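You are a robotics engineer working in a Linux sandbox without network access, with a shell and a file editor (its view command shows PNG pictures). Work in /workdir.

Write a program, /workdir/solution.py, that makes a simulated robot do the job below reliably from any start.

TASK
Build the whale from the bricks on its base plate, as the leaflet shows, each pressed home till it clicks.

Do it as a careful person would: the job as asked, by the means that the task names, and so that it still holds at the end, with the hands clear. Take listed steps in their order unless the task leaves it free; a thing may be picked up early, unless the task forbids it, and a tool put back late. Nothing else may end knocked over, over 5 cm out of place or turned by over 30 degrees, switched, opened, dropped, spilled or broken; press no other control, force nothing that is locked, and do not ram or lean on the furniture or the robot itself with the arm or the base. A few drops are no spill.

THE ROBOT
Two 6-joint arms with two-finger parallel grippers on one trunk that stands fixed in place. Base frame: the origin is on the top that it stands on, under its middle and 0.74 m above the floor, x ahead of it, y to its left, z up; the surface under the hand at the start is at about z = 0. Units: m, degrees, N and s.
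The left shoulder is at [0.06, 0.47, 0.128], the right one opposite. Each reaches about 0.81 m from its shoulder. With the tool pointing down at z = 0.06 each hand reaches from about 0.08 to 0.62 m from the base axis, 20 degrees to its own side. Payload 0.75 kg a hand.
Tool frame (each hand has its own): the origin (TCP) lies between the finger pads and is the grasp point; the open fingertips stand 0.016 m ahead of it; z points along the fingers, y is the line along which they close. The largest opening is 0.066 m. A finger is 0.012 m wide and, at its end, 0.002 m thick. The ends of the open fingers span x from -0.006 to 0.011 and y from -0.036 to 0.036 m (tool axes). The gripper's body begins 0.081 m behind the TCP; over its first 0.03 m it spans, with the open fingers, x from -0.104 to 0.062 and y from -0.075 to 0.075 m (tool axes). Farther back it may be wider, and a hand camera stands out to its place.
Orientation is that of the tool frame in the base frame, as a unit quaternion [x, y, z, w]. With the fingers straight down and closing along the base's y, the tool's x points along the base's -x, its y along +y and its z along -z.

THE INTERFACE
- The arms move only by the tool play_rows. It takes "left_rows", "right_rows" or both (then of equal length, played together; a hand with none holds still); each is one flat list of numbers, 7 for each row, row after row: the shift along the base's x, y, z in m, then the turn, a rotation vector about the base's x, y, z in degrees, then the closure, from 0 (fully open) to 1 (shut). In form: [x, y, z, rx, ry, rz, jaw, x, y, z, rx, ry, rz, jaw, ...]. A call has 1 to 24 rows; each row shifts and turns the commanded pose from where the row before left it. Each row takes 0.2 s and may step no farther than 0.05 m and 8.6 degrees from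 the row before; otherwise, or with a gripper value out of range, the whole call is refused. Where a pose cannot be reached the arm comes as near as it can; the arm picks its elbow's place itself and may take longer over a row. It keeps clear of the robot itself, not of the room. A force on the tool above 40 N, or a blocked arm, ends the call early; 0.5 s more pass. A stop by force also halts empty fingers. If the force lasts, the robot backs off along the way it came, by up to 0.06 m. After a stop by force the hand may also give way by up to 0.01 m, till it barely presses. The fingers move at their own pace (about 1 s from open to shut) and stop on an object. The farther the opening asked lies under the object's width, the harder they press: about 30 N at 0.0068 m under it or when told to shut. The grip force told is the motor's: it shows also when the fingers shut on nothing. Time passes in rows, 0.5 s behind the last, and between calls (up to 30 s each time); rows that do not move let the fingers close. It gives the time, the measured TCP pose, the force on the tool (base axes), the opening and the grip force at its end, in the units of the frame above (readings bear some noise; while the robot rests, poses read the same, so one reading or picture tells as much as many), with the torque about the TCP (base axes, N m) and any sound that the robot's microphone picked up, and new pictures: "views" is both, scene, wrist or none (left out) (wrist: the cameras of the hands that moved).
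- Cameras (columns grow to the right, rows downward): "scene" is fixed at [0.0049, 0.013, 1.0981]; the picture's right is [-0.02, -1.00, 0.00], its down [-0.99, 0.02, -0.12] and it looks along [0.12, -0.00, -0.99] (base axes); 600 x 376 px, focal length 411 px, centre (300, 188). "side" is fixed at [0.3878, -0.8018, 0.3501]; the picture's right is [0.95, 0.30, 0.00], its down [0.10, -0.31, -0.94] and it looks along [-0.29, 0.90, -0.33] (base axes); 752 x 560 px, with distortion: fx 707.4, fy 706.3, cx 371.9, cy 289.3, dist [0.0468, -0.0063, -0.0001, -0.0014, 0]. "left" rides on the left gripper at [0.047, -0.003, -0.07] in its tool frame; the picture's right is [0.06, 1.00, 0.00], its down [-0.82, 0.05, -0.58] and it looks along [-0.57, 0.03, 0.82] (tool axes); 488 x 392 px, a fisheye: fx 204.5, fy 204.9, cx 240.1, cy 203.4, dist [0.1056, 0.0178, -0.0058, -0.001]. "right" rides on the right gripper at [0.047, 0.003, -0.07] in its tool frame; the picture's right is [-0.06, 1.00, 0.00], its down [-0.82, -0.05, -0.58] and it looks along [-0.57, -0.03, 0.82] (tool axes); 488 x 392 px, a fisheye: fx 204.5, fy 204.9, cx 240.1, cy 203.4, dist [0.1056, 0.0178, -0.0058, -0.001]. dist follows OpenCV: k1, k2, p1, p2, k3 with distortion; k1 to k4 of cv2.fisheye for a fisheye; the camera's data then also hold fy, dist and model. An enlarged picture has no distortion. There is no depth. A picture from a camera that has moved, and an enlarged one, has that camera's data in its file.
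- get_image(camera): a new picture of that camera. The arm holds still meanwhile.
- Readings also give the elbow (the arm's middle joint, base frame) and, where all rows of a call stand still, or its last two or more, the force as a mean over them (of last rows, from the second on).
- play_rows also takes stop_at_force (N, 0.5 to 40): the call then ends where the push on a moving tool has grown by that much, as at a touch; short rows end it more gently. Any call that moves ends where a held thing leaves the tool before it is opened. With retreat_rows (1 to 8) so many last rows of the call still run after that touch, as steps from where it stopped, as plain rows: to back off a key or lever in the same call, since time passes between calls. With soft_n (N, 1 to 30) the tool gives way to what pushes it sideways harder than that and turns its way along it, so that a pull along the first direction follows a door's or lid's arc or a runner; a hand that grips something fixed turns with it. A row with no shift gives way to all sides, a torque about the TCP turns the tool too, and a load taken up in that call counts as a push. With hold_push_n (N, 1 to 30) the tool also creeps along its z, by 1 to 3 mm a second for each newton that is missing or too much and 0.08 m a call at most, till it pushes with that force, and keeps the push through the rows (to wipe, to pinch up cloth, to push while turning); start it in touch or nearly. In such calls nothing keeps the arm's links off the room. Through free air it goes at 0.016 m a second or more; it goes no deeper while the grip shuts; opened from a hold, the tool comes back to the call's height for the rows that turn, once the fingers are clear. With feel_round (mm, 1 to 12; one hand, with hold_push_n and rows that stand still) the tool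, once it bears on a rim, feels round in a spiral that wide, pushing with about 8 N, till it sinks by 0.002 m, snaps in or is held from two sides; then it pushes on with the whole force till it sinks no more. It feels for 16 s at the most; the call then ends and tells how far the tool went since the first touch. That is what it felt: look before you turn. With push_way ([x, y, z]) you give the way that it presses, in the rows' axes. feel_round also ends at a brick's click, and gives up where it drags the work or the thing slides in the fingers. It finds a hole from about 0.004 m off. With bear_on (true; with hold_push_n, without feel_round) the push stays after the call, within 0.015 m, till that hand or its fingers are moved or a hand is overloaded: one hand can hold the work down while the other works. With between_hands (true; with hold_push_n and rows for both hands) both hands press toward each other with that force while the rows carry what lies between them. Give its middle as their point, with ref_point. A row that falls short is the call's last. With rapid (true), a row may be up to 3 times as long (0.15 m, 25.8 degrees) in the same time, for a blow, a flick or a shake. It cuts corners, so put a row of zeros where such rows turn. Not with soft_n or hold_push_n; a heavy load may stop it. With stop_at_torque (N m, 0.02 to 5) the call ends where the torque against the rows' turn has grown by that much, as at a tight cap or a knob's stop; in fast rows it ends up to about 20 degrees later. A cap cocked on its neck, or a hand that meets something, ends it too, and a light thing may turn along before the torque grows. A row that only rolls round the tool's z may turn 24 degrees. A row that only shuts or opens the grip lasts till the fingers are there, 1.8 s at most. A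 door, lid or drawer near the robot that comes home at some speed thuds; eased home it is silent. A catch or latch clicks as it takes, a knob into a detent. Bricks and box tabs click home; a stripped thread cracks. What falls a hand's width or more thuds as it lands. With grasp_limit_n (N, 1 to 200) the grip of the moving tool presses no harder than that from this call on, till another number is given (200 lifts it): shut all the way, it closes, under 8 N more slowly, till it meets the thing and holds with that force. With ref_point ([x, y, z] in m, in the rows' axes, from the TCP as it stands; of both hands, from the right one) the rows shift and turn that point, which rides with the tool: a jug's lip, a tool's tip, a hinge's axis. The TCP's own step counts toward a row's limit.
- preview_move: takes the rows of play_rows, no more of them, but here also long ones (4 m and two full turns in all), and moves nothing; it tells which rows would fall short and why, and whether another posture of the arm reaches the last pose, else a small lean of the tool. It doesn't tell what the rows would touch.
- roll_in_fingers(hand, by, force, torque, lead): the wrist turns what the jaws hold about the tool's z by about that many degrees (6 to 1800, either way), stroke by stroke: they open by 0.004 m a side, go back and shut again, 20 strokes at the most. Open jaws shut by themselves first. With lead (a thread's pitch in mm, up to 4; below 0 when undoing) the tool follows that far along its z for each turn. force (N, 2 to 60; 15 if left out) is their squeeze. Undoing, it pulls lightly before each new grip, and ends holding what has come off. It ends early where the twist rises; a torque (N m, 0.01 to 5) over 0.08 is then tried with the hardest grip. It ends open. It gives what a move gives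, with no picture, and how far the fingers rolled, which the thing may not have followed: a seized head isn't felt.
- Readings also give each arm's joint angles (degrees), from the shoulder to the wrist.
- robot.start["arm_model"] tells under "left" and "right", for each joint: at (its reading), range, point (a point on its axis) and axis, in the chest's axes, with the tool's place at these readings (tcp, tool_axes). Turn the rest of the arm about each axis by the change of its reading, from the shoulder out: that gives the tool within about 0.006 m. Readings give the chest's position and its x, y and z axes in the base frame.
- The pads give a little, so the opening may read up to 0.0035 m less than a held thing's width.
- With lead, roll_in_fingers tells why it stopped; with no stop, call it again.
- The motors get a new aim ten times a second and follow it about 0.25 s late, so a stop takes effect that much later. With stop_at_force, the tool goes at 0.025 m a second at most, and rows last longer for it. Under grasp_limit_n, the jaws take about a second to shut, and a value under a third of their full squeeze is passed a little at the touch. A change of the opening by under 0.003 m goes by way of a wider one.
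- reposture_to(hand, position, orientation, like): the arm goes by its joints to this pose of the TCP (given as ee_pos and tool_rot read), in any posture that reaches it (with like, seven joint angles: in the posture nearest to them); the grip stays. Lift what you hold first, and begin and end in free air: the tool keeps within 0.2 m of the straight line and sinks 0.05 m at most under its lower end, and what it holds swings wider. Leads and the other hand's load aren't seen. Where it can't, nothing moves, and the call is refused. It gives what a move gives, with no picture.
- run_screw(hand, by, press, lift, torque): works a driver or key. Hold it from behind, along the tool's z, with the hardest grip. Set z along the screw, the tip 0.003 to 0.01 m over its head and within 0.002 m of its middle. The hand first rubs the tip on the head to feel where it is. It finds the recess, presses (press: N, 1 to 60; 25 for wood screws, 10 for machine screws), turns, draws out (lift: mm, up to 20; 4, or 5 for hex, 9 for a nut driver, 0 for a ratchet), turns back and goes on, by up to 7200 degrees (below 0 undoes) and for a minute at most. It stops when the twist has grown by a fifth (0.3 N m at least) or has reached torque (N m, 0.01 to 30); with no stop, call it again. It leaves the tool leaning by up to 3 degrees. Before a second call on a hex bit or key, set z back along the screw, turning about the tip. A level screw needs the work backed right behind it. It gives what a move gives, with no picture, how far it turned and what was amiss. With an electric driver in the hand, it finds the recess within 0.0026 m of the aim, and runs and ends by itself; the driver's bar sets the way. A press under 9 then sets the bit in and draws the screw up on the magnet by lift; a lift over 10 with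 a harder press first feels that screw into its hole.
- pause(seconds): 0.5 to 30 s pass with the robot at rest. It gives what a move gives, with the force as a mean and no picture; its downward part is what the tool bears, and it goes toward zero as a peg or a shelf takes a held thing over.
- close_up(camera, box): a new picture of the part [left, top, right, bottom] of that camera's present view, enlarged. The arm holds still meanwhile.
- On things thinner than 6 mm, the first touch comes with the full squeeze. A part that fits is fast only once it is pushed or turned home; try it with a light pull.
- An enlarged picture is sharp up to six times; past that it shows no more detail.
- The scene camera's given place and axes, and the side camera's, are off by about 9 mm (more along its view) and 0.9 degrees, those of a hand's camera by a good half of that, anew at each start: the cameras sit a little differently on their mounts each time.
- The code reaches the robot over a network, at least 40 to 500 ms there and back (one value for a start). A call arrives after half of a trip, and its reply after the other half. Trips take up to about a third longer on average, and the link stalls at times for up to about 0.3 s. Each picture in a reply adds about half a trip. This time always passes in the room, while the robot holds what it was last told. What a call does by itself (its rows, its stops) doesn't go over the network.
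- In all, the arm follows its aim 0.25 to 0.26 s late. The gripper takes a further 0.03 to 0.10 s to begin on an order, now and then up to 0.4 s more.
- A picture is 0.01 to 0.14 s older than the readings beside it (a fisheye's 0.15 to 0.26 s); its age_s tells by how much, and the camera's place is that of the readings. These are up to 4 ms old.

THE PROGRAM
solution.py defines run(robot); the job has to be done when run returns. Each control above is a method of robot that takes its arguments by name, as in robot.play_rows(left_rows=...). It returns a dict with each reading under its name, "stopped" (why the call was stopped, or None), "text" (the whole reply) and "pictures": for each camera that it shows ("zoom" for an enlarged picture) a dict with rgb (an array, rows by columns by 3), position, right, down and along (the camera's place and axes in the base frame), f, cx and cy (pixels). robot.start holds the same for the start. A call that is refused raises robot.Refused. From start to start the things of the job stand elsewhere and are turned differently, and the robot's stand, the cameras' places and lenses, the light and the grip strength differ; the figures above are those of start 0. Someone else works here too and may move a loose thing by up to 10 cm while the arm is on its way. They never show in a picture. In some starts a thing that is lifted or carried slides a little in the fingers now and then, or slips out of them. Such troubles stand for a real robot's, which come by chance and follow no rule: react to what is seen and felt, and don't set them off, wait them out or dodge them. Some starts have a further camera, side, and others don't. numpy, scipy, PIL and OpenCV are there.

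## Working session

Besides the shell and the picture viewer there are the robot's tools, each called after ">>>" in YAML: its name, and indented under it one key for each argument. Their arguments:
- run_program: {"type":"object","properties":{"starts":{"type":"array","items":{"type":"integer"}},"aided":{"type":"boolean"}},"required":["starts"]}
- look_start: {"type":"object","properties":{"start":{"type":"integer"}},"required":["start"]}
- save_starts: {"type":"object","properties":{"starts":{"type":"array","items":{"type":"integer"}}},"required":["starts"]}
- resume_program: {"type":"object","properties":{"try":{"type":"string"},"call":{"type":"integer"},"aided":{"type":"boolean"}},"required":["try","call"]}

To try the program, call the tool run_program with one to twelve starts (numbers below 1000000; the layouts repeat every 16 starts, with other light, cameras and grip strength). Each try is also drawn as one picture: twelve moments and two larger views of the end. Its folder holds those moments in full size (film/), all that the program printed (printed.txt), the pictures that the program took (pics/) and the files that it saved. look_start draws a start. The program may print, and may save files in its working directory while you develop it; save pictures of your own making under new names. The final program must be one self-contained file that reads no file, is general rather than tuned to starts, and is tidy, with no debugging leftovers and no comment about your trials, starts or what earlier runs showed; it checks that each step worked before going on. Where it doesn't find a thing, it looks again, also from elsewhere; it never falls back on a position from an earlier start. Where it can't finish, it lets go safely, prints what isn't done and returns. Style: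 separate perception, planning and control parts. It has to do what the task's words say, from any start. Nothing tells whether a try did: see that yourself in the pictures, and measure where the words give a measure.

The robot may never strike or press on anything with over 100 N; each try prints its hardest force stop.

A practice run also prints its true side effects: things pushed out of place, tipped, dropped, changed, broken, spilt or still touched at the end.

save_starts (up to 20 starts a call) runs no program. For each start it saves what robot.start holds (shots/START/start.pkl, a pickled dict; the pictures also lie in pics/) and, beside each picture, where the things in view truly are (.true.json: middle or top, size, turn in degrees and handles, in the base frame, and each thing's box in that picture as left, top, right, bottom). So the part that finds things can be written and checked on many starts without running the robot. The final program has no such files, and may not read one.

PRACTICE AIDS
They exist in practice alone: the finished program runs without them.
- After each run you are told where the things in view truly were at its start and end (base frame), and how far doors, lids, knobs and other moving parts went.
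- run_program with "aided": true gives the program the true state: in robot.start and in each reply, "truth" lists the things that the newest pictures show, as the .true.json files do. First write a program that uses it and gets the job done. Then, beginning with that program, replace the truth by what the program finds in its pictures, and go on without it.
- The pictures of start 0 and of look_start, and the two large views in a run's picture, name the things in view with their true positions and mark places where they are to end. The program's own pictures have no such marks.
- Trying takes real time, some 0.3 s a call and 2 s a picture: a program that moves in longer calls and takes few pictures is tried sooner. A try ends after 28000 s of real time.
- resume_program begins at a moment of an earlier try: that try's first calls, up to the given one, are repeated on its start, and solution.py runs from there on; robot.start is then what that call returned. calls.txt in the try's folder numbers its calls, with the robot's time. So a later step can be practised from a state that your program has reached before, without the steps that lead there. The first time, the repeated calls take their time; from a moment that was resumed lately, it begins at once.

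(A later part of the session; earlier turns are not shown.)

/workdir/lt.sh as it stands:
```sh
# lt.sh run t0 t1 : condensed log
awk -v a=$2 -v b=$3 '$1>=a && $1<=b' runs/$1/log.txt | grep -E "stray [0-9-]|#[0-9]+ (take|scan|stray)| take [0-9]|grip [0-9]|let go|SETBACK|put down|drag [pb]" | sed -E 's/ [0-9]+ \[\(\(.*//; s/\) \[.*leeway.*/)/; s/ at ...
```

>>> run_program:
  starts: [1,3,4,5,10,13,16,91,92]

```text
start 1: the program ran to its end; ended at 920 s after 479 calls; force stops 0; side effects: none; picture: runs/037_start1/film.png
truly, at the start (base frame, m): light green base plate middle [0.318, -0.104, 0.013], turned -91.0 degrees; white two-by-four brick middle [0.108, 0.148, 0.012], turned 64.0 degrees; white two-by-three brick middle [0.382, 0.014, 0.02], turned 175.0 degrees; grey two-by-six building plate middle [0.245, -0.34, 0.013], turned -85.0 degrees; red two-by-two building plate middle [0.354, -0.247, 0.013], turned 113.0 degrees; blue two-by-four building plate middle [0.434, 0.115, 0.013], turned 111.0 degrees; blue two-by-four brick middle [0.423, -0.198, 0.02], turned 162.0 degrees; blue two-by-two sloped brick middle [0.321, 0.011, 0.02], turned 176.0 degrees; blue two-by-two brick middle [0.18, -0.046, 0.012], turned 81.0 degrees; grey two-by-four building plate middle [0.376, 0.25, 0.013], turned -5.0 degrees; blue two-by-two sloped brick middle [0.229, -0.204, 0.02], turned 103.0 degrees; light blue round brick middle [0.147, 0.327, 0.012], turned -168.0 degrees; white round plate middle [0.121, -0.288, 0.005], turned -135.0 degrees; building board middle [0.335, -0.1, 0.007], turned -90.0 degrees; whale leaflet middle [0.598, -0.076, 0.133], turned -92.0 degrees
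truly, at the end (base frame, m): light green base plate middle [0.315, -0.103, 0.013], turned -90.0 degrees; white two-by-four brick middle [0.315, -0.071, 0.026], turned 90.0 degrees; white two-by-three brick middle [0.314, -0.127, 0.026], turned 90.0 degrees; grey two-by-six building plate middle [0.315, -0.087, 0.039], turned 180.0 degrees; red two-by-two building plate middle [0.315, -0.055, 0.039], turned 180.0 degrees; blue two-by-four building plate middle [0.314, -0.135, 0.039], turned 90.0 degrees; blue two-by-four brick middle [0.315, -0.071, 0.052], turned 90.0 degrees; blue two-by-two sloped brick middle [0.321, 0.011, 0.02], turned 176.0 degrees; blue two-by-two brick middle [0.314, -0.151, 0.052], turned 90.0 degrees; grey two-by-four building plate middle [0.314, -0.151, 0.065], turned 180.0 degrees; blue two-by-two sloped brick middle [0.315, -0.119, 0.052], turned -90.0 degrees; light blue round brick middle [0.147, 0.327, 0.012], turned -168.0 degrees; white round plate middle [0.121, -0.288, 0.005], turned -135.0 degrees; building board middle [0.335, -0.1, 0.007], turned -90.0 degrees; whale leaflet middle [0.598, -0.076, 0.133], turned -92.0 degrees
mode A
Setback: the left arm was stopped: seeded drop
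Setback: the left arm was stopped: seeded drop
Setback: the grey 2x6 plate slipped out of the fingers
Setback: the right arm was stopped: seeded drop
Setback: the left arm was stopped: seeded drop
Setback: the right arm was stopped: seeded drop
Setback: the right arm was stopped: seeded drop
Setback: the right arm was stopped: seeded drop
Setback: the right arm was stopped: seeded drop
Setback: the left arm was stopped: seeded drop

start 3: the program ran to its end; ended at 915 s after 435 calls; force stops 0; side effects: whale is still touched; picture: runs/037_start3/film.png
truly, at the start (base frame, m): light green base plate middle [0.281, 0.034, 0.013], turned 165.0 degrees; white two-by-four brick middle [0.331, 0.247, 0.02], turned -128.0 degrees; white two-by-three brick middle [0.217, 0.252, 0.02], turned -81.0 degrees; grey two-by-six building plate middle [0.192, -0.204, 0.013], turned -83.0 degrees; red two-by-two building plate middle [0.202, -0.107, 0.013], turned -108.0 degrees; blue two-by-four building plate middle [0.275, 0.167, 0.013], turned -26.0 degrees; blue two-by-four brick middle [0.302, -0.084, 0.02], turned -81.0 degrees; blue two-by-two sloped brick middle [0.393, 0.339, 0.02], turned 162.0 degrees; blue two-by-two brick middle [0.342, 0.147, 0.02], turned 3.0 degrees; grey two-by-four building plate middle [-0.005, 0.174, 0.005], turned 119.0 degrees; blue two-by-two sloped brick middle [0.223, 0.535, 0.012], turned -113.0 degrees; light blue round brick middle [0.193, 0.188, 0.02], turned -98.0 degrees; white round plate middle [0.365, -0.23, 0.013], turned -63.0 degrees; building board middle [0.285, 0.07, 0.007], turned -90.0 degrees; whale leaflet middle [0.546, 0.051, 0.133], turned -91.0 degrees
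truly, at the end (base frame, m): light green base plate middle [0.282, 0.035, 0.013], turned 165.0 degrees; white two-by-four brick middle [0.312, 0.026, 0.026], turned 165.0 degrees; white two-by-three brick middle [0.258, 0.041, 0.026], turned -15.0 degrees; grey two-by-six building plate middle [0.297, 0.03, 0.039], turned 75.0 degrees; red two-by-two building plate middle [0.328, 0.022, 0.039], turned 165.0 degrees; blue two-by-four building plate middle [0.251, 0.043, 0.039], turned -15.0 degrees; blue two-by-four brick middle [0.312, 0.026, 0.052], turned -15.0 degrees; blue two-by-two sloped brick middle [0.266, 0.039, 0.052], turned 165.0 degrees; blue two-by-two brick middle [0.235, 0.047, 0.052], turned -105.0 degrees; grey two-by-four building plate middle [0.188, 0.085, 0.032], turned 65.0 degrees; blue two-by-two sloped brick middle [0.244, 0.373, 0.02], turned 156.0 degrees; light blue round brick middle [0.193, 0.188, 0.02], turned -98.0 degrees; white round plate middle [0.365, -0.23, 0.013], turned -63.0 degrees; building board middle [0.285, 0.07, 0.007], turned -90.0 degrees; whale leaflet middle [0.546, 0.051, 0.133], turned -91.0 degrees; drum base middle [0.175, 0.07, -0.386], turned -90.0 degrees
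mode A
Setback: the left arm was stopped: seeded drop
Setback: the left arm was stopped: seeded drop
Setback: the right arm was stopped: seeded drop
Setback: the left arm was stopped: seeded drop
Setback: the right arm was stopped: seeded drop
Setback: the right arm was stopped: seeded drop
Setback: the left arm was stopped: seeded drop
Setback: the left arm was stopped: seeded drop
Setback: the left arm was stopped: seeded drop

start 4: the program ran to its end; ended at 911 s after 359 calls; force stops 0; side effects: none; picture: runs/037_start4/film.png
truly, at the start (base frame, m): light green base plate middle [0.228, -0.015, 0.013], turned 100.0 degrees; white two-by-four brick middle [0.329, 0.316, 0.02], turned -124.0 degrees; white two-by-three brick middle [0.229, 0.295, 0.02], turned -163.0 degrees; grey two-by-six building plate middle [0.364, 0.001, 0.013], turned 100.0 degrees; red two-by-two building plate middle [0.223, -0.335, 0.013], turned -36.0 degrees; blue two-by-four building plate middle [0.012, 0.188, 0.005], turned 126.0 degrees; blue two-by-four brick middle [0.274, -0.185, 0.02], turned -120.0 degrees; blue two-by-two sloped brick middle [0.268, 0.496, 0.012], turned -74.0 degrees; blue two-by-two brick middle [0.199, -0.14, 0.02], turned -24.0 degrees; grey two-by-four building plate middle [0.382, 0.163, 0.013], turned 123.0 degrees; blue two-by-two sloped brick middle [0.109, 0.084, 0.012], turned 69.0 degrees; light blue round brick middle [0.291, 0.114, 0.02], turned 33.0 degrees; white round plate middle [0.106, -0.079, 0.005], turned 54.0 degrees; building board middle [0.289, 0.003, 0.007], turned -90.0 degrees; whale leaflet middle [0.54, 0.043, 0.133], turned -90.0 degrees
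truly, at the end (base frame, m): light green base plate middle [0.229, -0.016, 0.013], turned 100.0 degrees; white two-by-four brick middle [0.223, 0.015, 0.026], turned 100.0 degrees; white two-by-three brick middle [0.233, -0.04, 0.026], turned 100.0 degrees; grey two-by-six building plate middle [0.226, -0.001, 0.039], turned -170.0 degrees; red two-by-two building plate middle [0.22, 0.031, 0.039], turned 10.0 degrees; blue two-by-four building plate middle [0.235, -0.048, 0.039], turned -80.0 degrees; blue two-by-four brick middle [0.259, -0.099, 0.036], turned -53.0 degrees; blue two-by-two sloped brick middle [0.268, 0.496, 0.012], turned -74.0 degrees; blue two-by-two brick middle [0.198, -0.139, 0.02], turned -26.0 degrees; grey two-by-four building plate middle [0.382, 0.163, 0.013], turned 123.0 degrees; blue two-by-two sloped brick middle [0.107, 0.084, 0.012], turned 70.0 degrees; light blue round brick middle [0.291, 0.114, 0.02], turned 33.0 degrees; white round plate middle [0.106, -0.079, 0.005], turned 54.0 degrees; building board middle [0.289, 0.003, 0.007], turned -90.0 degrees; whale leaflet middle [0.54, 0.043, 0.133], turned -90.0 degrees
mode A
Setback: the left arm was stopped: seeded drop
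Setback: the left arm was stopped: seeded drop
Setback: the left arm was stopped: seeded drop
Setback: the left arm was stopped: seeded drop
Setback: no blue 2x4 plate can be taken
Setback: the fingers don't get down beside the blue 2x4 plate
Setback: the fingers don't get down beside the blue 2x4 plate
Setback: the right arm was stopped: seeded drop
Setback: the right arm was stopped: seeded drop
Setback: the base plate is not where it was

start 5: the program ran to its end; ended at 804 s after 426 calls; force stops 0; side effects: none; picture: runs/037_start5/film.png
truly, at the start (base frame, m): light green base plate middle [0.374, -0.121, 0.013], turned 57.0 degrees; white two-by-four brick middle [0.394, 0.16, 0.02], turned -1.0 degrees; white two-by-three brick middle [0.36, 0.279, 0.02], turned -117.0 degrees; grey two-by-six building plate middle [0.162, -0.348, 0.005], turned -118.0 degrees; red two-by-two building plate middle [0.136, 0.002, 0.005], turned 106.0 degrees; blue two-by-four building plate middle [0.247, 0.067, 0.013], turned -2.0 degrees; blue two-by-four brick middle [0.353, -0.399, 0.02], turned 159.0 degrees; blue two-by-two sloped brick middle [0.164, 0.189, 0.012], turned 52.0 degrees; blue two-by-two brick middle [0.092, -0.181, 0.012], turned 95.0 degrees; grey two-by-four building plate middle [0.235, 0.396, 0.005], turned 166.0 degrees; blue two-by-two sloped brick middle [0.26, 0.136, 0.02], turned 10.0 degrees; light blue round brick middle [0.33, 0.048, 0.02], turned -90.0 degrees; white round plate middle [0.283, -0.333, 0.013], turned -141.0 degrees
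truly, at the end (base frame, m): light green base plate middle [0.395, -0.143, 0.013], turned 74.0 degrees; white two-by-four brick middle [0.126, -0.023, 0.012], turned -88.0 degrees; white two-by-three brick middle [0.36, 0.279, 0.02], turned -117.0 degrees; grey two-by-six building plate middle [0.382, -0.124, 0.03], turned -121.0 degrees; red two-by-two building plate middle [0.409, -0.097, 0.023], turned 74.0 degrees; blue two-by-four building plate middle [0.295, 0.121, 0.013], turned -7.0 degrees; blue two-by-four brick middle [0.353, -0.399, 0.02], turned 159.0 degrees; blue two-by-two sloped brick middle [0.133, 0.059, 0.012], turned 130.0 degrees; blue two-by-two brick middle [0.392, -0.266, 0.02], turned 32.0 degrees; grey two-by-four building plate middle [0.235, 0.396, 0.005], turned 166.0 degrees; blue two-by-two sloped brick middle [0.305, -0.031, 0.02], turned -118.0 degrees; light blue round brick middle [0.347, -0.08, 0.02], turned -75.0 degrees; white round plate middle [0.283, -0.088, 0.013], turned -119.0 degrees; building board middle [0.335, -0.08, 0.007], turned -90.0 degrees; whale leaflet middle [0.614, -0.084, 0.133], turned -89.0 degrees
e array to reduction operation maximum which has no identity
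ds
    action(*arguments)
    ~~~~~~^^^^^^^^^^^^
  File "solution.py", line 2939, in _a
    _add(self, step)
    ~~~~^^^^^^^^^^^^
  File "solution.py", line 2718, in add
    if self.lost and self.retrieve(step):
                     ~~~~~~~~~~~~~^^^^^^
  File "solution.py", line 2859, in retrieve
    self.press_home(self.go_over_seat(step, over), step, table.base)
    ~~~~~~~~~~~~~~~^^^^^^^^^^^^^^^^^^^^^^^^^^^^^^^^^^^^^^^^^^^^^^^^^
  File "solution.py", line 2654, in press_home
    gap, aside = apply(lies, studs)[:, 2].max(), lie_of(shape, lies)[0]
                 ~~~~~~~~~~~~~~~~~~~~~~~~~~~~^^
    return umr_maximum(a, axis, None, out, keepdims, initial, where)
ValueError: zero-size array to reduction operation maximum which has no identity

Setback: zero-size array to reduction operation maximum which has no identity
ds
    action(*arguments)
    ~~~~~~^^^^^^^^^^^^
  File "solution.py", line 2939, in _a
    _add(self, step)
    ~~~~^^^^^^^^^^^^
  File "solution.py", line 2718, in add
    if self.lost and self.retrieve(step):
                     ~~~~~~~~~~~~~^^^^^^
  File "solution.py", line 2859, in retrieve
    self.press_home(self.go_over_seat(step, over), step, table.base)
    ~~~~~~~~~~~~~~~^^^^^^^^^^^^^^^^^^^^^^^^^^^^^^^^^^^^^^^^^^^^^^^^^
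  File "solution.py", line 2654, in press_home
    gap, aside = apply(lies, studs)[:, 2].max(), lie_of(shape, lies)[0]
                 ~~~~~~~~~~~~~~~~~~~~~~~~~~~~^^
    return umr_maximum(a, axis, None, out, keepdims, initial, where)
ValueError: zero-size array to reduction operation maximum which has no identity

red 2x2 plate False 376
Setback: the left arm was stopped: seeded drop
Setback: the left arm was stopped: seeded drop
blue sloped brick True 477
Setback: the right arm was stopped: seeded drop
blue 2x2 brick True 532
Setback: the left arm was stopped: seeded drop
Setback: the left arm was stopped: seeded drop
white 2x4 brick True 656
Setback: the left arm was stopped: seeded drop
Setback: the right arm was stopped: seeded drop
light blue round brick True 743
Setback: the right arm was stopped: seeded drop
Setback: the right arm was stopped: seeded drop

start 10: the program ran to its end; ended at 810 s after 458 calls; force stops 0; side effects: whale is still touched; picture: runs/037_start10/film.png
truly, at the start (base frame, m): light green base plate middle [0.327, 0.107, 0.013], turned -174.0 degrees; white two-by-four brick middle [0.242, 0.02, 0.02], turned -178.0 degrees; white two-by-three brick middle [0.252, 0.466, 0.012], turned -42.0 degrees; grey two-by-six building plate middle [0.272, -0.063, 0.013], turned 3.0 degrees; red two-by-two building plate middle [0.351, -0.045, 0.013], turned -95.0 degrees; blue two-by-four building plate middle [0.357, 0.207, 0.013], turned -28.0 degrees; blue two-by-four brick middle [0.423, -0.266, 0.02], turned 5.0 degrees; blue two-by-two sloped brick middle [0.26, 0.306, 0.02], turned 105.0 degrees; blue two-by-two brick middle [0.353, -0.149, 0.02], turned -123.0 degrees; grey two-by-four building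 plate middle [0.419, 0.356, 0.013], turned -44.0 degrees; blue two-by-two sloped brick middle [0.385, 0.459, 0.012], turned 149.0 degrees; light blue round brick middle [0.108, 0.129, 0.012], turned 54.0 degrees; white round plate middle [0.304, -0.292, 0.013], turned -1.0 degrees; building board middle [0.339, 0.003, 0.007], turned -91.0 degrees; whale leaflet middle [0.605, 0.018, 0.133], turned -89.0 degrees
truly, at the end (base frame, m): light green base plate middle [0.327, 0.107, 0.013], turned -174.0 degrees; white two-by-four brick middle [0.242, 0.02, 0.02], turned -178.0 degrees; white two-by-three brick middle [0.294, 0.283, 0.042], turned -31.0 degrees; grey two-by-six building plate middle [0.272, -0.065, 0.013], turned 3.0 degrees; red two-by-two building plate middle [0.133, 0.013, 0.005], turned 178.0 degrees; blue two-by-four building plate middle [0.373, 0.225, 0.013], turned -32.0 degrees; blue two-by-four brick middle [0.423, -0.266, 0.02], turned 5.0 degrees; blue two-by-two sloped brick middle [0.3, 0.324, 0.02], turned -32.0 degrees; blue two-by-two brick middle [0.134, -0.06, 0.012], turned -91.0 degrees; grey two-by-four building plate middle [0.419, 0.356, 0.013], turned -44.0 degrees; blue two-by-two sloped brick middle [0.376, 0.301, 0.02], turned 95.0 degrees; light blue round brick middle [0.267, 0.214, 0.02], turned 28.0 degrees; white round plate middle [0.337, 0.021, 0.013], turned 28.0 degrees; building board middle [0.339, 0.003, 0.007], turned -91.0 degrees; whale leaflet middle [0.605, 0.018, 0.133], turned -89.0 degrees
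mode B
Setback: the left arm was stopped: seeded drop
Setback: the left arm was stopped: seeded drop
blue sloped brick True 141
Setback: the left arm was stopped: seeded drop
Setback: the left arm was stopped: seeded drop
blue sloped brick True 197
Setback: the right arm was stopped: seeded drop
Setback: the right arm was stopped: seeded drop
blue 2x2 brick True 271
Setback: the right arm was stopped: seeded drop
Setback: the right arm was stopped: seeded drop
red 2x2 plate True 474
Setback: the left arm was stopped: seeded drop
Setback: the left arm was stopped: seeded drop
light blue round brick True 648
Setback: the right arm was stopped: seeded drop
Setback: the right arm was stopped: seeded drop
white round plate True 725
Setback: the left arm was stopped: seeded drop
blue 2x4 plate True 777
Setback: the left arm was stopped: seeded drop

start 13: the program ran to its end; ended at 805 s after 453 calls; force stops 0; side effects: none; picture: runs/037_start13/film.png
truly, at the start (base frame, m): light green base plate middle [0.326, -0.146, 0.013], turned 87.0 degrees; white two-by-four brick middle [0.09, 0.16, 0.012], turned 74.0 degrees; white two-by-three brick middle [0.318, 0.274, 0.02], turned -151.0 degrees; grey two-by-six building plate middle [0.124, -0.235, 0.005], turned 104.0 degrees; red two-by-two building plate middle [0.387, -0.349, 0.013], turned -89.0 degrees; blue two-by-four building plate middle [0.383, 0.41, 0.005], turned -109.0 degrees; blue two-by-four brick middle [0.308, -0.41, 0.02], turned -138.0 degrees; blue two-by-two sloped brick middle [0.261, 0.379, 0.012], turned 46.0 degrees; blue two-by-two brick middle [0.228, -0.038, 0.02], turned -88.0 degrees; grey two-by-four building plate middle [0.393, -0.016, 0.013],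 turned 64.0 degrees; blue two-by-two sloped brick middle [0.306, 0.215, 0.02], turned -100.0 degrees; light blue round brick middle [0.261, 0.136, 0.02], turned 32.0 degrees; white round plate middle [0.231, -0.435, 0.013], turned 79.0 degrees; building board middle [0.335, -0.08, 0.007], turned -90.0 degrees; whale leaflet middle [0.599, -0.09, 0.133], turned -91.0 degrees
truly, at the end (base frame, m): light green base plate middle [0.326, -0.146, 0.013], turned 87.0 degrees; white two-by-four brick middle [0.074, -0.148, 0.012], turned 91.0 degrees; white two-by-three brick middle [0.318, 0.274, 0.02], turned -152.0 degrees; grey two-by-six building plate middle [0.124, -0.235, 0.005], turned 104.0 degrees; red two-by-two building plate middle [0.323, -0.011, 0.013], turned -29.0 degrees; blue two-by-four building plate middle [0.293, 0.262, 0.031], turned -170.0 degrees; blue two-by-four brick middle [0.308, -0.41, 0.02], turned -138.0 degrees; blue two-by-two sloped brick middle [0.225, 0.262, 0.02], turned -8.0 degrees; blue two-by-two brick middle [0.397, -0.262, 0.02], turned -59.0 degrees; grey two-by-four building plate middle [0.393, -0.016, 0.013], turned 64.0 degrees; blue two-by-two sloped brick middle [0.128, 0.042, 0.012], turned -89.0 degrees; light blue round brick middle [0.262, -0.025, 0.02], turned 61.0 degrees; white round plate middle [0.338, -0.299, 0.013], turned -150.0 degrees; building board middle [0.335, -0.08, 0.007], turned -90.0 degrees; whale leaflet middle [0.599, -0.09, 0.133], turned -91.0 degrees
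mode B
Setback: the left arm was stopped: seeded drop
Setback: the left arm was stopped: seeded drop
blue sloped brick True 172
Setback: the right arm was stopped: seeded drop
Setback: the right arm was stopped: seeded drop
white round plate True 255
Setback: the right arm was stopped: seeded drop
Setback: the right arm was stopped: seeded drop
blue 2x2 brick True 315
Setback: the right arm was stopped: seeded drop
Setback: the fingers missed the red 2x2 plate
Setback: the right arm was stopped: seeded drop
red 2x2 plate True 395
Setback: the left arm was stopped: seeded drop
Setback: the right arm was stopped: seeded drop
light blue round brick True 474
Setback: the left arm was stopped: seeded drop
Setback: the left arm was stopped: seeded drop
blue sloped brick True 573
Setback: the left arm was stopped: seeded drop
Setback: the right arm was stopped: seeded drop
white 2x4 brick True 779
Setback: the left arm was stopped: seeded drop

start 16: the program ran to its end; ended at 917 s after 508 calls; force stops 0; side effects: none; picture: runs/037_start16/film.png
truly, at the start (base frame, m): light green base plate middle [0.243, 0.08, 0.013], turned -110.0 degrees; white two-by-four brick middle [0.048, 0.12, 0.012], turned -106.0 degrees; white two-by-three brick middle [0.362, 0.142, 0.02], turned 29.0 degrees; grey two-by-six building plate middle [0.086, -0.153, 0.005], turned -95.0 degrees; red two-by-two building plate middle [0.339, -0.309, 0.013], turned -118.0 degrees; blue two-by-four building plate middle [-0.009, 0.251, 0.005], turned -97.0 degrees; blue two-by-four brick middle [0.364, -0.056, 0.02], turned 171.0 degrees; blue two-by-two sloped brick middle [0.228, 0.469, 0.012], turned -90.0 degrees; blue two-by-two brick middle [0.184,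 -0.264, 0.02], turned -57.0 degrees; grey two-by-four building plate middle [0.218, 0.29, 0.013], turned -92.0 degrees; blue two-by-two sloped brick middle [0.374, 0.296, 0.02], turned -88.0 degrees; light blue round brick middle [0.062, 0.198, 0.012], turned -91.0 degrees; white round plate middle [0.118, -0.012, 0.005], turned 130.0 degrees; building board middle [0.285, 0.02, 0.007], turned -90.0 degrees; whale leaflet middle [0.557, 0.017, 0.133], turned -89.0 degrees
truly, at the end (base frame, m): light green base plate middle [0.235, 0.077, 0.013], turned -109.0 degrees; white two-by-four brick middle [0.225, 0.047, 0.026], turned -109.0 degrees; white two-by-three brick middle [0.243, 0.1, 0.026], turned 71.0 degrees; grey two-by-six building plate middle [0.23, 0.062, 0.039], turned -19.0 degrees; red two-by-two building plate middle [0.22, 0.031, 0.039], turned -109.0 degrees; blue two-by-four building plate middle [0.245, 0.107, 0.039], turned -109.0 degrees; blue two-by-four brick middle [0.225, 0.047, 0.052], turned 71.0 degrees; blue two-by-two sloped brick middle [0.24, 0.092, 0.052], turned 72.0 degrees; blue two-by-two brick middle [0.25, 0.123, 0.052], turned -108.0 degrees; grey two-by-four building plate middle [0.239, 0.17, 0.037], turned -55.0 degrees; blue two-by-two sloped brick middle [0.374, 0.296, 0.02], turned -88.0 degrees; light blue round brick middle [0.062, 0.198, 0.012], turned -91.0 degrees; white round plate middle [0.118, -0.012, 0.005], turned 130.0 degrees; building board middle [0.285, 0.02, 0.007], turned -90.0 degrees; whale leaflet middle [0.557, 0.017, 0.133], turned -89.0 degrees
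mode A
Setback: the left arm was stopped: seeded drop
Setback: the left arm was stopped: seeded drop
Setback: the right arm was stopped: seeded drop
Setback: the left arm was stopped: seeded drop
Setback: the right arm was stopped: seeded drop
Setback: the right arm was stopped: seeded drop
Setback: the left arm was stopped: seeded drop
Setback: the right arm was stopped: seeded drop
Setback: the left arm was stopped: seeded drop
Setback: no grey 2x4 plate is to be found

start 91: the program ran to its end; ended at 805 s after 441 calls; force stops 0; side effects: none; picture: runs/037_start91/film.png
truly, at the start (base frame, m): light green base plate middle [0.373, -0.017, 0.013], turned 81.0 degrees; white two-by-four brick middle [0.227, 0.176, 0.02], turned -87.0 degrees; white two-by-three brick middle [0.085, 0.117, 0.012], turned -47.0 degrees; grey two-by-six building plate middle [0.15, -0.149, 0.005], turned 145.0 degrees; red two-by-two building plate middle [0.259, 0.089, 0.013], turned 172.0 degrees; blue two-by-four building plate middle [0.215, 0.495, 0.005], turned -110.0 degrees; blue two-by-four brick middle [0.142, -0.036, 0.012], turned -22.0 degrees; blue two-by-two sloped brick middle [0.428, 0.491, 0.012], turned 25.0 degrees; blue two-by-two brick middle [0.344, -0.333, 0.02], turned -139.0 degrees; grey two-by-four building plate middle [0.319, 0.368, 0.013], turned -105.0 degrees; blue two-by-two sloped brick middle [0.299, 0.269, 0.02], turned 97.0 degrees; light blue round brick middle [0.391, 0.147, 0.02], turned 121.0 degrees; white round plate middle [0.386, -0.24, 0.013], turned -52.0 degrees; building board middle [0.335, 0.02, 0.007], turned -90.0 degrees; whale leaflet middle [0.603, 0.027, 0.133], turned -87.0 degrees
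truly, at the end (base frame, m): light green base plate middle [0.373, -0.017, 0.013], turned 81.0 degrees; white two-by-four brick middle [0.227, 0.176, 0.02], turned -87.0 degrees; white two-by-three brick middle [0.085, 0.117, 0.012], turned -47.0 degrees; grey two-by-six building plate middle [0.27, -0.162, 0.013], turned 59.0 degrees; red two-by-two building plate middle [0.141, 0.043, 0.005], turned 179.0 degrees; blue two-by-four building plate middle [0.252, 0.469, 0.005], turned -173.0 degrees; blue two-by-four brick middle [0.142, -0.036, 0.012], turned -22.0 degrees; blue two-by-two sloped brick middle [0.293, 0.024, 0.02], turned 63.0 degrees; blue two-by-two brick middle [0.074, 0.189, 0.012], turned 178.0 degrees; grey two-by-four building plate middle [0.319, 0.368, 0.013], turned -105.0 degrees; blue two-by-two sloped brick middle [0.248, -0.018, 0.02], turned 59.0 degrees; light blue round brick middle [0.26, -0.077, 0.02], turned 150.0 degrees; white round plate middle [0.378, -0.223, 0.013], turned -61.0 degrees
mode B
Setback: the right arm was stopped: seeded drop
Setback: the right arm was stopped: seeded drop
blue 2x2 brick True 162
Setback: the right arm was stopped: seeded drop
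Setback: the right arm was stopped: seeded drop
white round plate True 229
Setback: the left arm was stopped: seeded drop
Setback: the left arm was stopped: seeded drop
light blue round brick True 342
Setback: the left arm was stopped: seeded drop
Setback: the left arm was stopped: seeded drop
red 2x2 plate True 472
Setback: the right arm was stopped: seeded drop
Setback: the right arm was stopped: seeded drop
grey 2x6 plate True 567
Setback: the left arm was stopped: seeded drop
Setback: the left arm was stopped: seeded drop
blue sloped brick True 650
Setback: the left arm was stopped: seeded drop
Setback: the left arm was stopped: seeded drop
blue sloped brick True 756
Setback: the left arm was stopped: seeded drop

start 92: the program ran to its end; ended at 801 s after 346 calls; force stops 0; side effects: whale is still touched; picture: runs/037_start92/film.png
truly, at the start (base frame, m): light green base plate middle [0.356, 0.009, 0.013], turned -84.0 degrees; white two-by-four brick middle [0.348, 0.184, 0.02], turned -51.0 degrees; white two-by-three brick middle [0.241, 0.358, 0.02], turned -108.0 degrees; grey two-by-six building plate middle [0.161, 0.004, 0.005], turned 74.0 degrees; red two-by-two building plate middle [0.128, 0.118, 0.005], turned 36.0 degrees; blue two-by-four building plate middle [0.26, 0.282, 0.013], turned -78.0 degrees; blue two-by-four brick middle [0.45, -0.11, 0.02], turned 77.0 degrees; blue two-by-two sloped brick middle [0.363, 0.428, 0.02], turned 69.0 degrees; blue two-by-two brick middle [0.425, -0.188, 0.02], turned 85.0 degrees; grey two-by-four building plate middle [0.07, 0.23, 0.005], turned 41.0 degrees; blue two-by-two sloped brick middle [0.153, 0.19, 0.012], turned -68.0 degrees; light blue round brick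 middle [0.417, 0.223, 0.02], turned 134.0 degrees; white round plate middle [0.213, -0.165, 0.015], turned 41.0 degrees; building board middle [0.342, 0.054, 0.007], turned -89.0 degrees; whale leaflet middle [0.612, 0.09, 0.133], turned -87.0 degrees
truly, at the end (base frame, m): light green base plate middle [0.357, 0.009, 0.013], turned -84.0 degrees; white two-by-four brick middle [0.348, 0.184, 0.02], turned -51.0 degrees; white two-by-three brick middle [0.241, 0.358, 0.02], turned -108.0 degrees; grey two-by-six building plate middle [0.161, 0.004, 0.005], turned 74.0 degrees; red two-by-two building plate middle [0.134, 0.106, 0.026], turned 37.0 degrees; blue two-by-four building plate middle [0.26, 0.282, 0.013], turned -78.0 degrees; blue two-by-four brick middle [0.45, -0.11, 0.02], turned 77.0 degrees; blue two-by-two sloped brick middle [0.302, 0.131, 0.02], turned -60.0 degrees; blue two-by-two brick middle [0.303, -0.123, 0.02], turned 151.0 degrees; grey two-by-four building plate middle [0.07, 0.23, 0.005], turned 41.0 degrees; blue two-by-two sloped brick middle [0.032, 0.057, 0.006], turned 51.0 degrees; light blue round brick middle [0.255, 0.035, 0.02], turned 120.0 degrees; white round plate middle [0.256, 0.093, 0.013], turned 30.0 degrees; building board middle [0.342, 0.054, 0.007], turned -89.0 degrees
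mode B
Setback: the right arm was stopped: seeded drop
Setback: the right arm was stopped: seeded drop
white round plate True 148
Setback: the left arm was stopped: seeded drop
Setback: the left arm was stopped: seeded drop
blue sloped brick True 216
Setback: the left arm was stopped: seeded drop
Setback: the fingers missed the blue sloped brick
Setback: the left arm was stopped: seeded drop
blue sloped brick True 620
Setback: the left arm was stopped: seeded drop
Setback: the left arm was stopped: seeded drop
light blue round brick True 715
Setback: the right arm was stopped: seeded drop
Setback: the right arm was stopped: seeded drop
blue 2x2 brick True 782
```

```bash
cd /workdir; grep -n STEP runs/037_start5/log.txt | head -4; ./lt.sh 037_start5 100 330 | cut -c1-240 | grep -v '^#[0-9]*$'; echo; ./lt.sh 037_start4 640 920 | cut -c1-240| grep -v '^#[0-9]*$'; echo; ./lt.sh 037_start16 700 920 | cut -c1-240| grep -v '^#[0-9]*$'; echo;  ./lt.sh 037_start3 740 920 | cut -c1-240| grep -v '^#[0-9]*$'; echo; ./lt.sh 037_start92 216 620 | cut -c1-240| grep -v '^#[0-9]*$'
```

```text
33:   65 ==== STEP 0 white round plate
114:  154 ==== STEP 0 blue sloped brick
213:  277 ==== STEP 0 red 2x2 plate
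314:  381 ==== STEP 0 blue sloped brick
#12; 102 take 0.78 (2.0 -2.4 -3.0 | -0.3 -1.0 0.1); 106 grip 30.8; 111 put (291 -74 11.9 y100 t9.5); 114 SETBACK the right arm was stopped: seeded drop
#15; 122 stray 0.56 (344 -100 14.1 y-86 t23.2)
#17; 130 take 0.72 (-0.2 -1.3 0.3 | -0.4 -1.1 0.1); 135 grip 28.7; 139 put (292 -88 16.3 y39 t1.3); 149 let go at tilt 0
#22; 170 take 0.78 (0.0 -0.2 0.6 | 0.1 0.5 -0.2); 174 grip 30.6; 176 put (136 56 7.5 y-90 t0.1); 178 SETBACK the left arm was stopped: seeded drop
#26; 193 take 0.82 (-0.2 -0.3 0.1 | 0.6 -0.5 0.3); 198 grip 30.4; 200 put (304 7 15.3 y60 t0.6); 204 SETBACK the left arm was stopped: seeded drop
#30; 222 take 0.76 (0.6 0.6 1.9 | 0.1 0.3 0.4); 226 grip 30.4; 227 put (124 67 7.3 y-90 t0.2); 237 let go at tilt 0
#34; 258 take 0.67 (0.0 -0.1 2.0 | 0.0 -0.1 -0.1); 262 grip 30.7; 264 put (124 69 8.0 y90 t0.2); 272 let go at tilt 0
#38; 282 take 0.68 (0.3 -0.0 0.2 | -0.2 0.2 -0.3); 288 grip 30.7; 292 SETBACK the right arm was stopped: seeded drop
#42; 303 take 0.68 (0.2 -0.0 -0.1 | -0.3 -0.1 -0.1); 309 grip 30.7; 315 SETBACK the right arm was stopped: seeded drop
#44; 322 stray 0.52 (410 -85 18.0 y55 t2.0); 330 SETBACK zero-size array to reduction operation maximum which has ;

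 641 grip 30.7; 643 put (212 188 62.5 y-179 t78.0); 661 let go at tilt 76
#69; 681 take 0.69 (0.3 -0.3 0.1 | -0.0 -0.1 -0.1); 687 grip 31.0
#78; 730 take 0.77 (-0.1 0.1 0.1 | 0.0 -0.1 0.1); 734 grip 31.3; 739 SETBACK the right arm was stopped: seeded drop
#82; 752 take 0.70 (0.3 0.3 -0.5 | 0.1 -0.3 0.0); 756 grip 30.8
#90; 787 take 0.62 (-0.8 0.1 0.4 | -0.0 -0.1 0.1); 792 grip 30.6; 797 SETBACK the right arm was stopped: seeded drop
#92; 815 stray 0.60 (265 -90 27.5 y133 t37.1)
#94; 848 take 0.58 (-3.6 -1.1 0.2 | -3.9 2.2 1.3); 854 grip 31.3; 854 SETBACK the base plate is not where it was
#96; 877 stray 0.40 (253 -55 55.2 y116 t38.6); 910 stray 0.47 (268 -103 39.5 y-52 t37.0);

 718 stray 0.30 (222 105 59.0 y-25 t73.8)
#135; 752 stray 0
#136; 774 stray 0
#151; 871 SETBACK no grey 2x4 plate is to be found
#152; 882 stray 0; 917 stray 0.15 (231 157 21.9 y-57 t87.4);

#110; 741 take 0.82 (-0.3 -0.3 0.3 | -0.1 -0.2 0.0); 745 grip 30.6; 751 SETBACK the left arm was stopped: seeded drop
#112; 758 stray 0.47 (248 109 28.6 y-45 t89.5)
#114; 775 take 0.70 (-0.2 0.0 -1.7 | -12.9 11.2 0.2); 779 grip 30.8; 780 put (254 139 21.9 y-151 t46.1); 792 let go at tilt 20
#118; 806 take 0.75 (-0.1 0.0 0.3 | -0.0 0.0 -0.0); 810 grip 30.5
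#126; 841 take 0.68 (-0.3 -0.0 0.4 | -0.2 0.1 -0.2); 845 grip 30.7; 851 SETBACK the left arm was stopped: seeded drop
#128; 859 stray 0; 892 stray 0.63 (194 79 15.8 y-114 t3.0)
#131; 908 take 0.81 (1.4 4.9 4.7 | 0.3 -2.4 -0.8); 913 grip 30.7; 915 put (263 240 94.5 y30 t76.0);

#33; 220 take 0.73 (-0.0 -0.1 1.1 | -0.0 -0.0 -0.0); 223 grip 30.3; 227 SETBACK the left arm was stopped: seeded drop
#36; 235 stray 0.12 (111 132 18.5 y41 t88.6)
#37; 258 stray 0.47 (115 138 19.5 y-49 t87.8)
#38; 272 take 0.68 (0.5 -2.7 1.3 | -5.6 -2.7 -0.3); 283 grip 0.0; 283 SETBACK the fingers missed the blue sloped brick
#40; 291 stray 0
#41; 307 stray 0
#42; 327 stray 0
#43; 339 stray 0; 348 stray 0; 372 stray 0; 391 stray 0
#48; 421 take 0.70 (-0.1 -0.0 0.3 | 0.6 0.7 0.1); 424 grip 30.3; 428 SETBACK the left arm was stopped: seeded drop
#51; 436 stray 0
#52; 460 stray 0; 495 stray 0; 518 stray 0; 538 stray 0
#56; 562 stray 0
#57; 574 stray 0
#59; 599 take 0.70 (0.0 -0.1 0.2 | 0.2 0.5 0.2); 602 grip 30.4; 604 put (303 130 17.3 y-60 t0.4); 616 let go at tilt 0;
```

```bash
cd /workdir && ls && cat build.sh && wc -l src/*.py && python3 lint.py; awk 'length>120{print FILENAME": "FNR}' src/*.py | head
```

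```text
__pycache__
base0.py
build.sh
dev.py
e1.py
e10.py
e11.py
e12.py
e13.py
e14.py
e15.py
e2.py
e3.py
e4.py
e5.py
e6.py
e7.py
e8.py
e9.py
ed.py
exp1.py
exp1b.py
kin0.py
lg.sh
lint.py
lt.sh
ov.py
ov0.py
ovd.py
ovp.py
ovt.py
ovx.py
pics
plot.py
rp.py
runs
shots
sol_030.py
sol_032.py
sol_034.py
solution.py
src
src_025
src_029
src_030
src_032
src_034
src_e11
start0
t1.py
t10.py
t11.py
t12.py
t13.py
t14.py
t15.py
t16.py
t17.py
t18.py
t19.py
t2.py
t20.py
t21.py
t22.py
t23.py
t24.py
t25.py
t26.py
t27.py
t28.py
t29.py
t3.py
t30.py
t31.py
t32.py
t33.py
t34.py
t35.py
t36.py
t36_0.pkl
t36_1.pkl
t37.py
t38.py
t39.py
t4.py
t40.py
t41.py
t42.py
t43.py
t44.py
t45.py
t46.py
t47.py
t48.py
t49.py
t5.py
t50.py
t51.py
t52.py
t53.py
t54.py
t55.py
t56.py
t57.py
t58.py
t59.py
t6.py
t60.py
t61.py
t62.py
t63.py
t64.py
t65.py
t7.py
t8.py
t9.py
v
vs.py
#!/bin/bash
cd /workdir
if [ "$1" = final ]; then cat src/[a-y]_*.py | grep -v '#DBG$' > solution.py
else cat src/[a-z]_*.py $1 > solution.py; fi
python3 -m py_compile solution.py && wc -l solution.py
   359 src/a_geometry.py
   181 src/b_fit.py
   160 src/c_hand.py
   482 src/d_scan.py
   172 src/e_table.py
   551 src/f_plan.py
   269 src/g_arm.py
   224 src/h_look.py
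   281 src/i_handle.py
   209 src/j_build.py
    26 src/z_debug.py
  2914 total
unused arg edges _eye
unused arg edges _spacing
undefined set()
no docstring: ['_outer_edges', '_stud_edges']
2837 lines
src/e_table.py: 61
src/e_table.py: 62
src/e_table.py: 68
src/e_table.py: 122
src/e_table.py: 144
src/f_plan.py: 539
src/g_arm.py: 135
src/g_arm.py: 152
src/g_arm.py: 249
src/h_look.py: 113
```

```bash
cd /workdir && cat lt.sh; ./lt.sh 037_start5 700 1200 | cut -c1-220 | head -80
```

```text
# lt.sh run t0 t1 : condensed log
awk -v a=$2 -v b=$3 '$1>=a && $1<=b' runs/$1/log.txt | grep -E "stray [0-9-]|#[0-9]+ (take|scan|stray)| take [0-9]|grip [0-9]|let go|SETBACK|put down|drag [pb]" | sed -E 's/ [0-9]+ \[\(\(.*//; s/\) \[.*leeway.*/)/; s/ at \[.*//; s/ +[0-9]+ +(#[0-9]+) .*/\1/; s/(grip [0-9.]+).*/\1/; s/stray 0.00.*/stray 0/; s/put down \([^)]*\)/put/; s/  +/ /g' | cut -c1-70 | tr '\n' ';' | sed 's/;#/\n#/g'; echo
#98
#99; 703 take 0.73 (-0.0 -0.2 -0.2 | 0.3 -0.2 -0.1); 707 grip 29.7; 711 SETBACK the right arm was stopped: seeded drop
#101
#102
#103; 722 take 0.70 (0.3 -0.4 -0.7 | 0.3 -0.1 -0.2); 727 grip 29.9; 729 put (268 -185 17.5 y60 t0.5); 738 let go at tilt 1
#106
#107; 750 take 0.67 (0.3 -0.4 0.4 | -0.0 -0.2 -0.0); 754 grip 30.9; 761 SETBACK the right arm was stopped: seeded drop
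#109; 769 stray 0.56 (383 -118 25.3 y156 t12.8)
#111; 779 take 0.66 (-0.1 0.6 -0.3 | 0.6 -0.1 -0.2); 783 grip 30.4; 793 SETBACK the right arm was stopped: seeded drop
#114; 803 stray 0.62 (394 -127 26.4 y57 t8.0);
```

```bash
cd /workdir && awk '$1>=740' runs/037_start5/log.txt | cut -c1-230 | head -70; tail -20 runs/037_start5/printed.txt | cut -c1-250
```

```text
  743   follow right n4 miss (1.9 1.2 -0.8 | -0.1 -0.0 -0.1) F [-3.6 -4.4 -0.8]
  743 ==== STEP 0 grey 2x6 plate
  743 travel right (170 -348 66.4 y61 t0.0)
  746   follow right n11 miss (-4.1 -1.6 -1.8 | -0.5 0.5 -0.4) F [ 2.8  1.2 -0.5]
  746 rim (-4.0 0.0 0.0 | 0.0 0.0 0.0)
  746   #106 scan
  746 scan [grey 2x6 plate 1.96 (167 -345 -0.6 y60 t0.2)]
  746 plan right open 0.046 centred True direct True
  750   follow right n6 miss (1.0 -1.1 1.1 | 0.2 -0.2 0.2) F [ 1.4  3.6 -0.8]
  750   #107 take
  750 take 0.67 (0.3 -0.4 0.4 | -0.0 -0.2 -0.0) [-2.45 -0.54  0.16  4.79 -0.45  0.03] leeway 17
  752   follow right n4 miss (-0.3 -0.4 -0.6 | -0.0 -0.1 0.4) F [ 0.1  1.7 -1.4]
  754 grip 30.9 (0.2 0.2 -0.7 | 0.2 -0.0 0.4)
  756   follow right n3 miss (0.7 0.0 -1.0 | -0.5 0.2 -0.2) F [-0.1 -2.2  1.9]
  756   #108 held
  756   held 0.61 slid (0.5 -0.1 -0.0 | 0.5 0.1 0.1) at [ 0.27 -0.1   3.45]
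  756 travel right (394 -113 50.0 y-35 t0.4)
  756 DROP row 17 of 20 [ 0.39 -0.11  0.06]
  761 SETBACK the right arm was stopped: seeded drop
  765   follow right n3 miss (-0.8 -0.4 2.7 | -0.2 0.2 0.2) F [4.3 5.2 0.2]
  766 rim (3.0 -0.0 0.0 | 0.0 0.0 0.0)
  766   #109 scan
  766 scan []
  766 travel right (393 -113 75.6 y-35 t0.0)
  769   follow right n4 miss (-0.9 1.3 0.2 | 0.4 -0.1 0.0) F [2.4 1.8 0.2]
  769   #110 base
  769 stray 0.56 (383 -118 25.3 y156 t12.8) 9 [((0, 180), 0.56, 647)]
  769 lies (30.6 -3.9 -8.3 | -11.4 -5.7 -6.7) aside 32.64
  769 travel right (384 -118 64.8 y-25 t16.2)
  777   follow right n7 miss (-0.4 -1.4 0.7 | -0.1 0.1 0.5) F [ 3.7  2.4 -0.5]
  779   follow right n3 miss (0.9 -0.2 -2.8 | -0.0 -0.1 0.1) F [-1.7 -1.5  0.6]
  779   #111 take
  779 take 0.66 (-0.1 0.6 -0.3 | 0.6 -0.1 -0.2) [-2.45 -0.53  0.14  4.8  -0.43  0.01] leeway 291
  782   follow right n6 miss (0.7 0.8 0.4 | 0.3 -0.0 0.1) F [-1.3  0.5 -0.4]
  783 grip 30.4 (0.2 0.3 0.3 | 0.1 0.1 0.2)
  783   #112 seat
  783   base 0.56 moved (0.1 0.1 0.4 | -0.3 -0.1 -0.1)
  786   follow right n2 miss (0.3 1.3 1.3 | 0.3 -0.3 -0.4) F [-0.7 -0.4 -2. ]
  786 base down 0.59 (-1.6 -1.4 -0.1 | -0.1 -0.1 -0.2)
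  788   follow right n3 miss (-0.3 0.2 0.8 | -0.1 0.1 0.2) F [-0.1 -1.6 -1.2]
  788   #113 held
  788   held 0.64 slid (-1.0 -0.1 -0.2 | 0.6 0.1 -0.2) at [-1.24 -0.08  2.76]
  788 travel right (412 -131 50.0 y162 t5.2)
  788 DROP row 15 of 18 [ 0.4  -0.12  0.07]
  793 SETBACK the right arm was stopped: seeded drop
  796   follow right n3 miss (1.0 0.3 5.4 | 0.2 -0.4 -0.2) F [-3.4 -2.5 -1. ]
  798 rim (-0.5 0.0 0.0 | 0.0 0.0 0.0)
  798   #114 scan
  798 scan [white round plate 1.35 (294 -85 9.7 y60 t0.3)]
  798 travel right (411 -131 75.6 y-18 t0.0)
  803   follow right n18 miss (1.5 -0.9 1.9 | 0.6 -0.3 -0.8) F [-1.1 -2.9 -2.5]
  803   #115 base
  803 stray 0.62 (394 -127 26.4 y57 t8.0) 11 [((0, 180), 0.62, 642)]
  803 lies (17.3 0.9 -7.2 | -4.3 7.5 75.2) aside 60.83
  803 travel right (393 -127 64.6 y57 t12.0)
    gap, aside = apply(lies, studs)[:, 2].max(), lie_of(shape, lies)[0]
                 ~~~~~~~~~~~~~~~~~~~~~~~~~~~~^^
    return umr_maximum(a, axis, None, out, keepdims, initial, where)
ValueError: zero-size array to reduction operation maximum which has no identity

red 2x2 plate False 376
Setback: the left arm was stopped: seeded drop
Setback: the left arm was stopped: seeded drop
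blue sloped brick True 477
Setback: the right arm was stopped: seeded drop
blue 2x2 brick True 532
Setback: the left arm was stopped: seeded drop
Setback: the left arm was stopped: seeded drop
white 2x4 brick True 656
Setback: the left arm was stopped: seeded drop
Setback: the right arm was stopped: seeded drop
light blue round brick True 743
Setback: the right arm was stopped: seeded drop
Setback: the right arm was stopped: seeded drop
```

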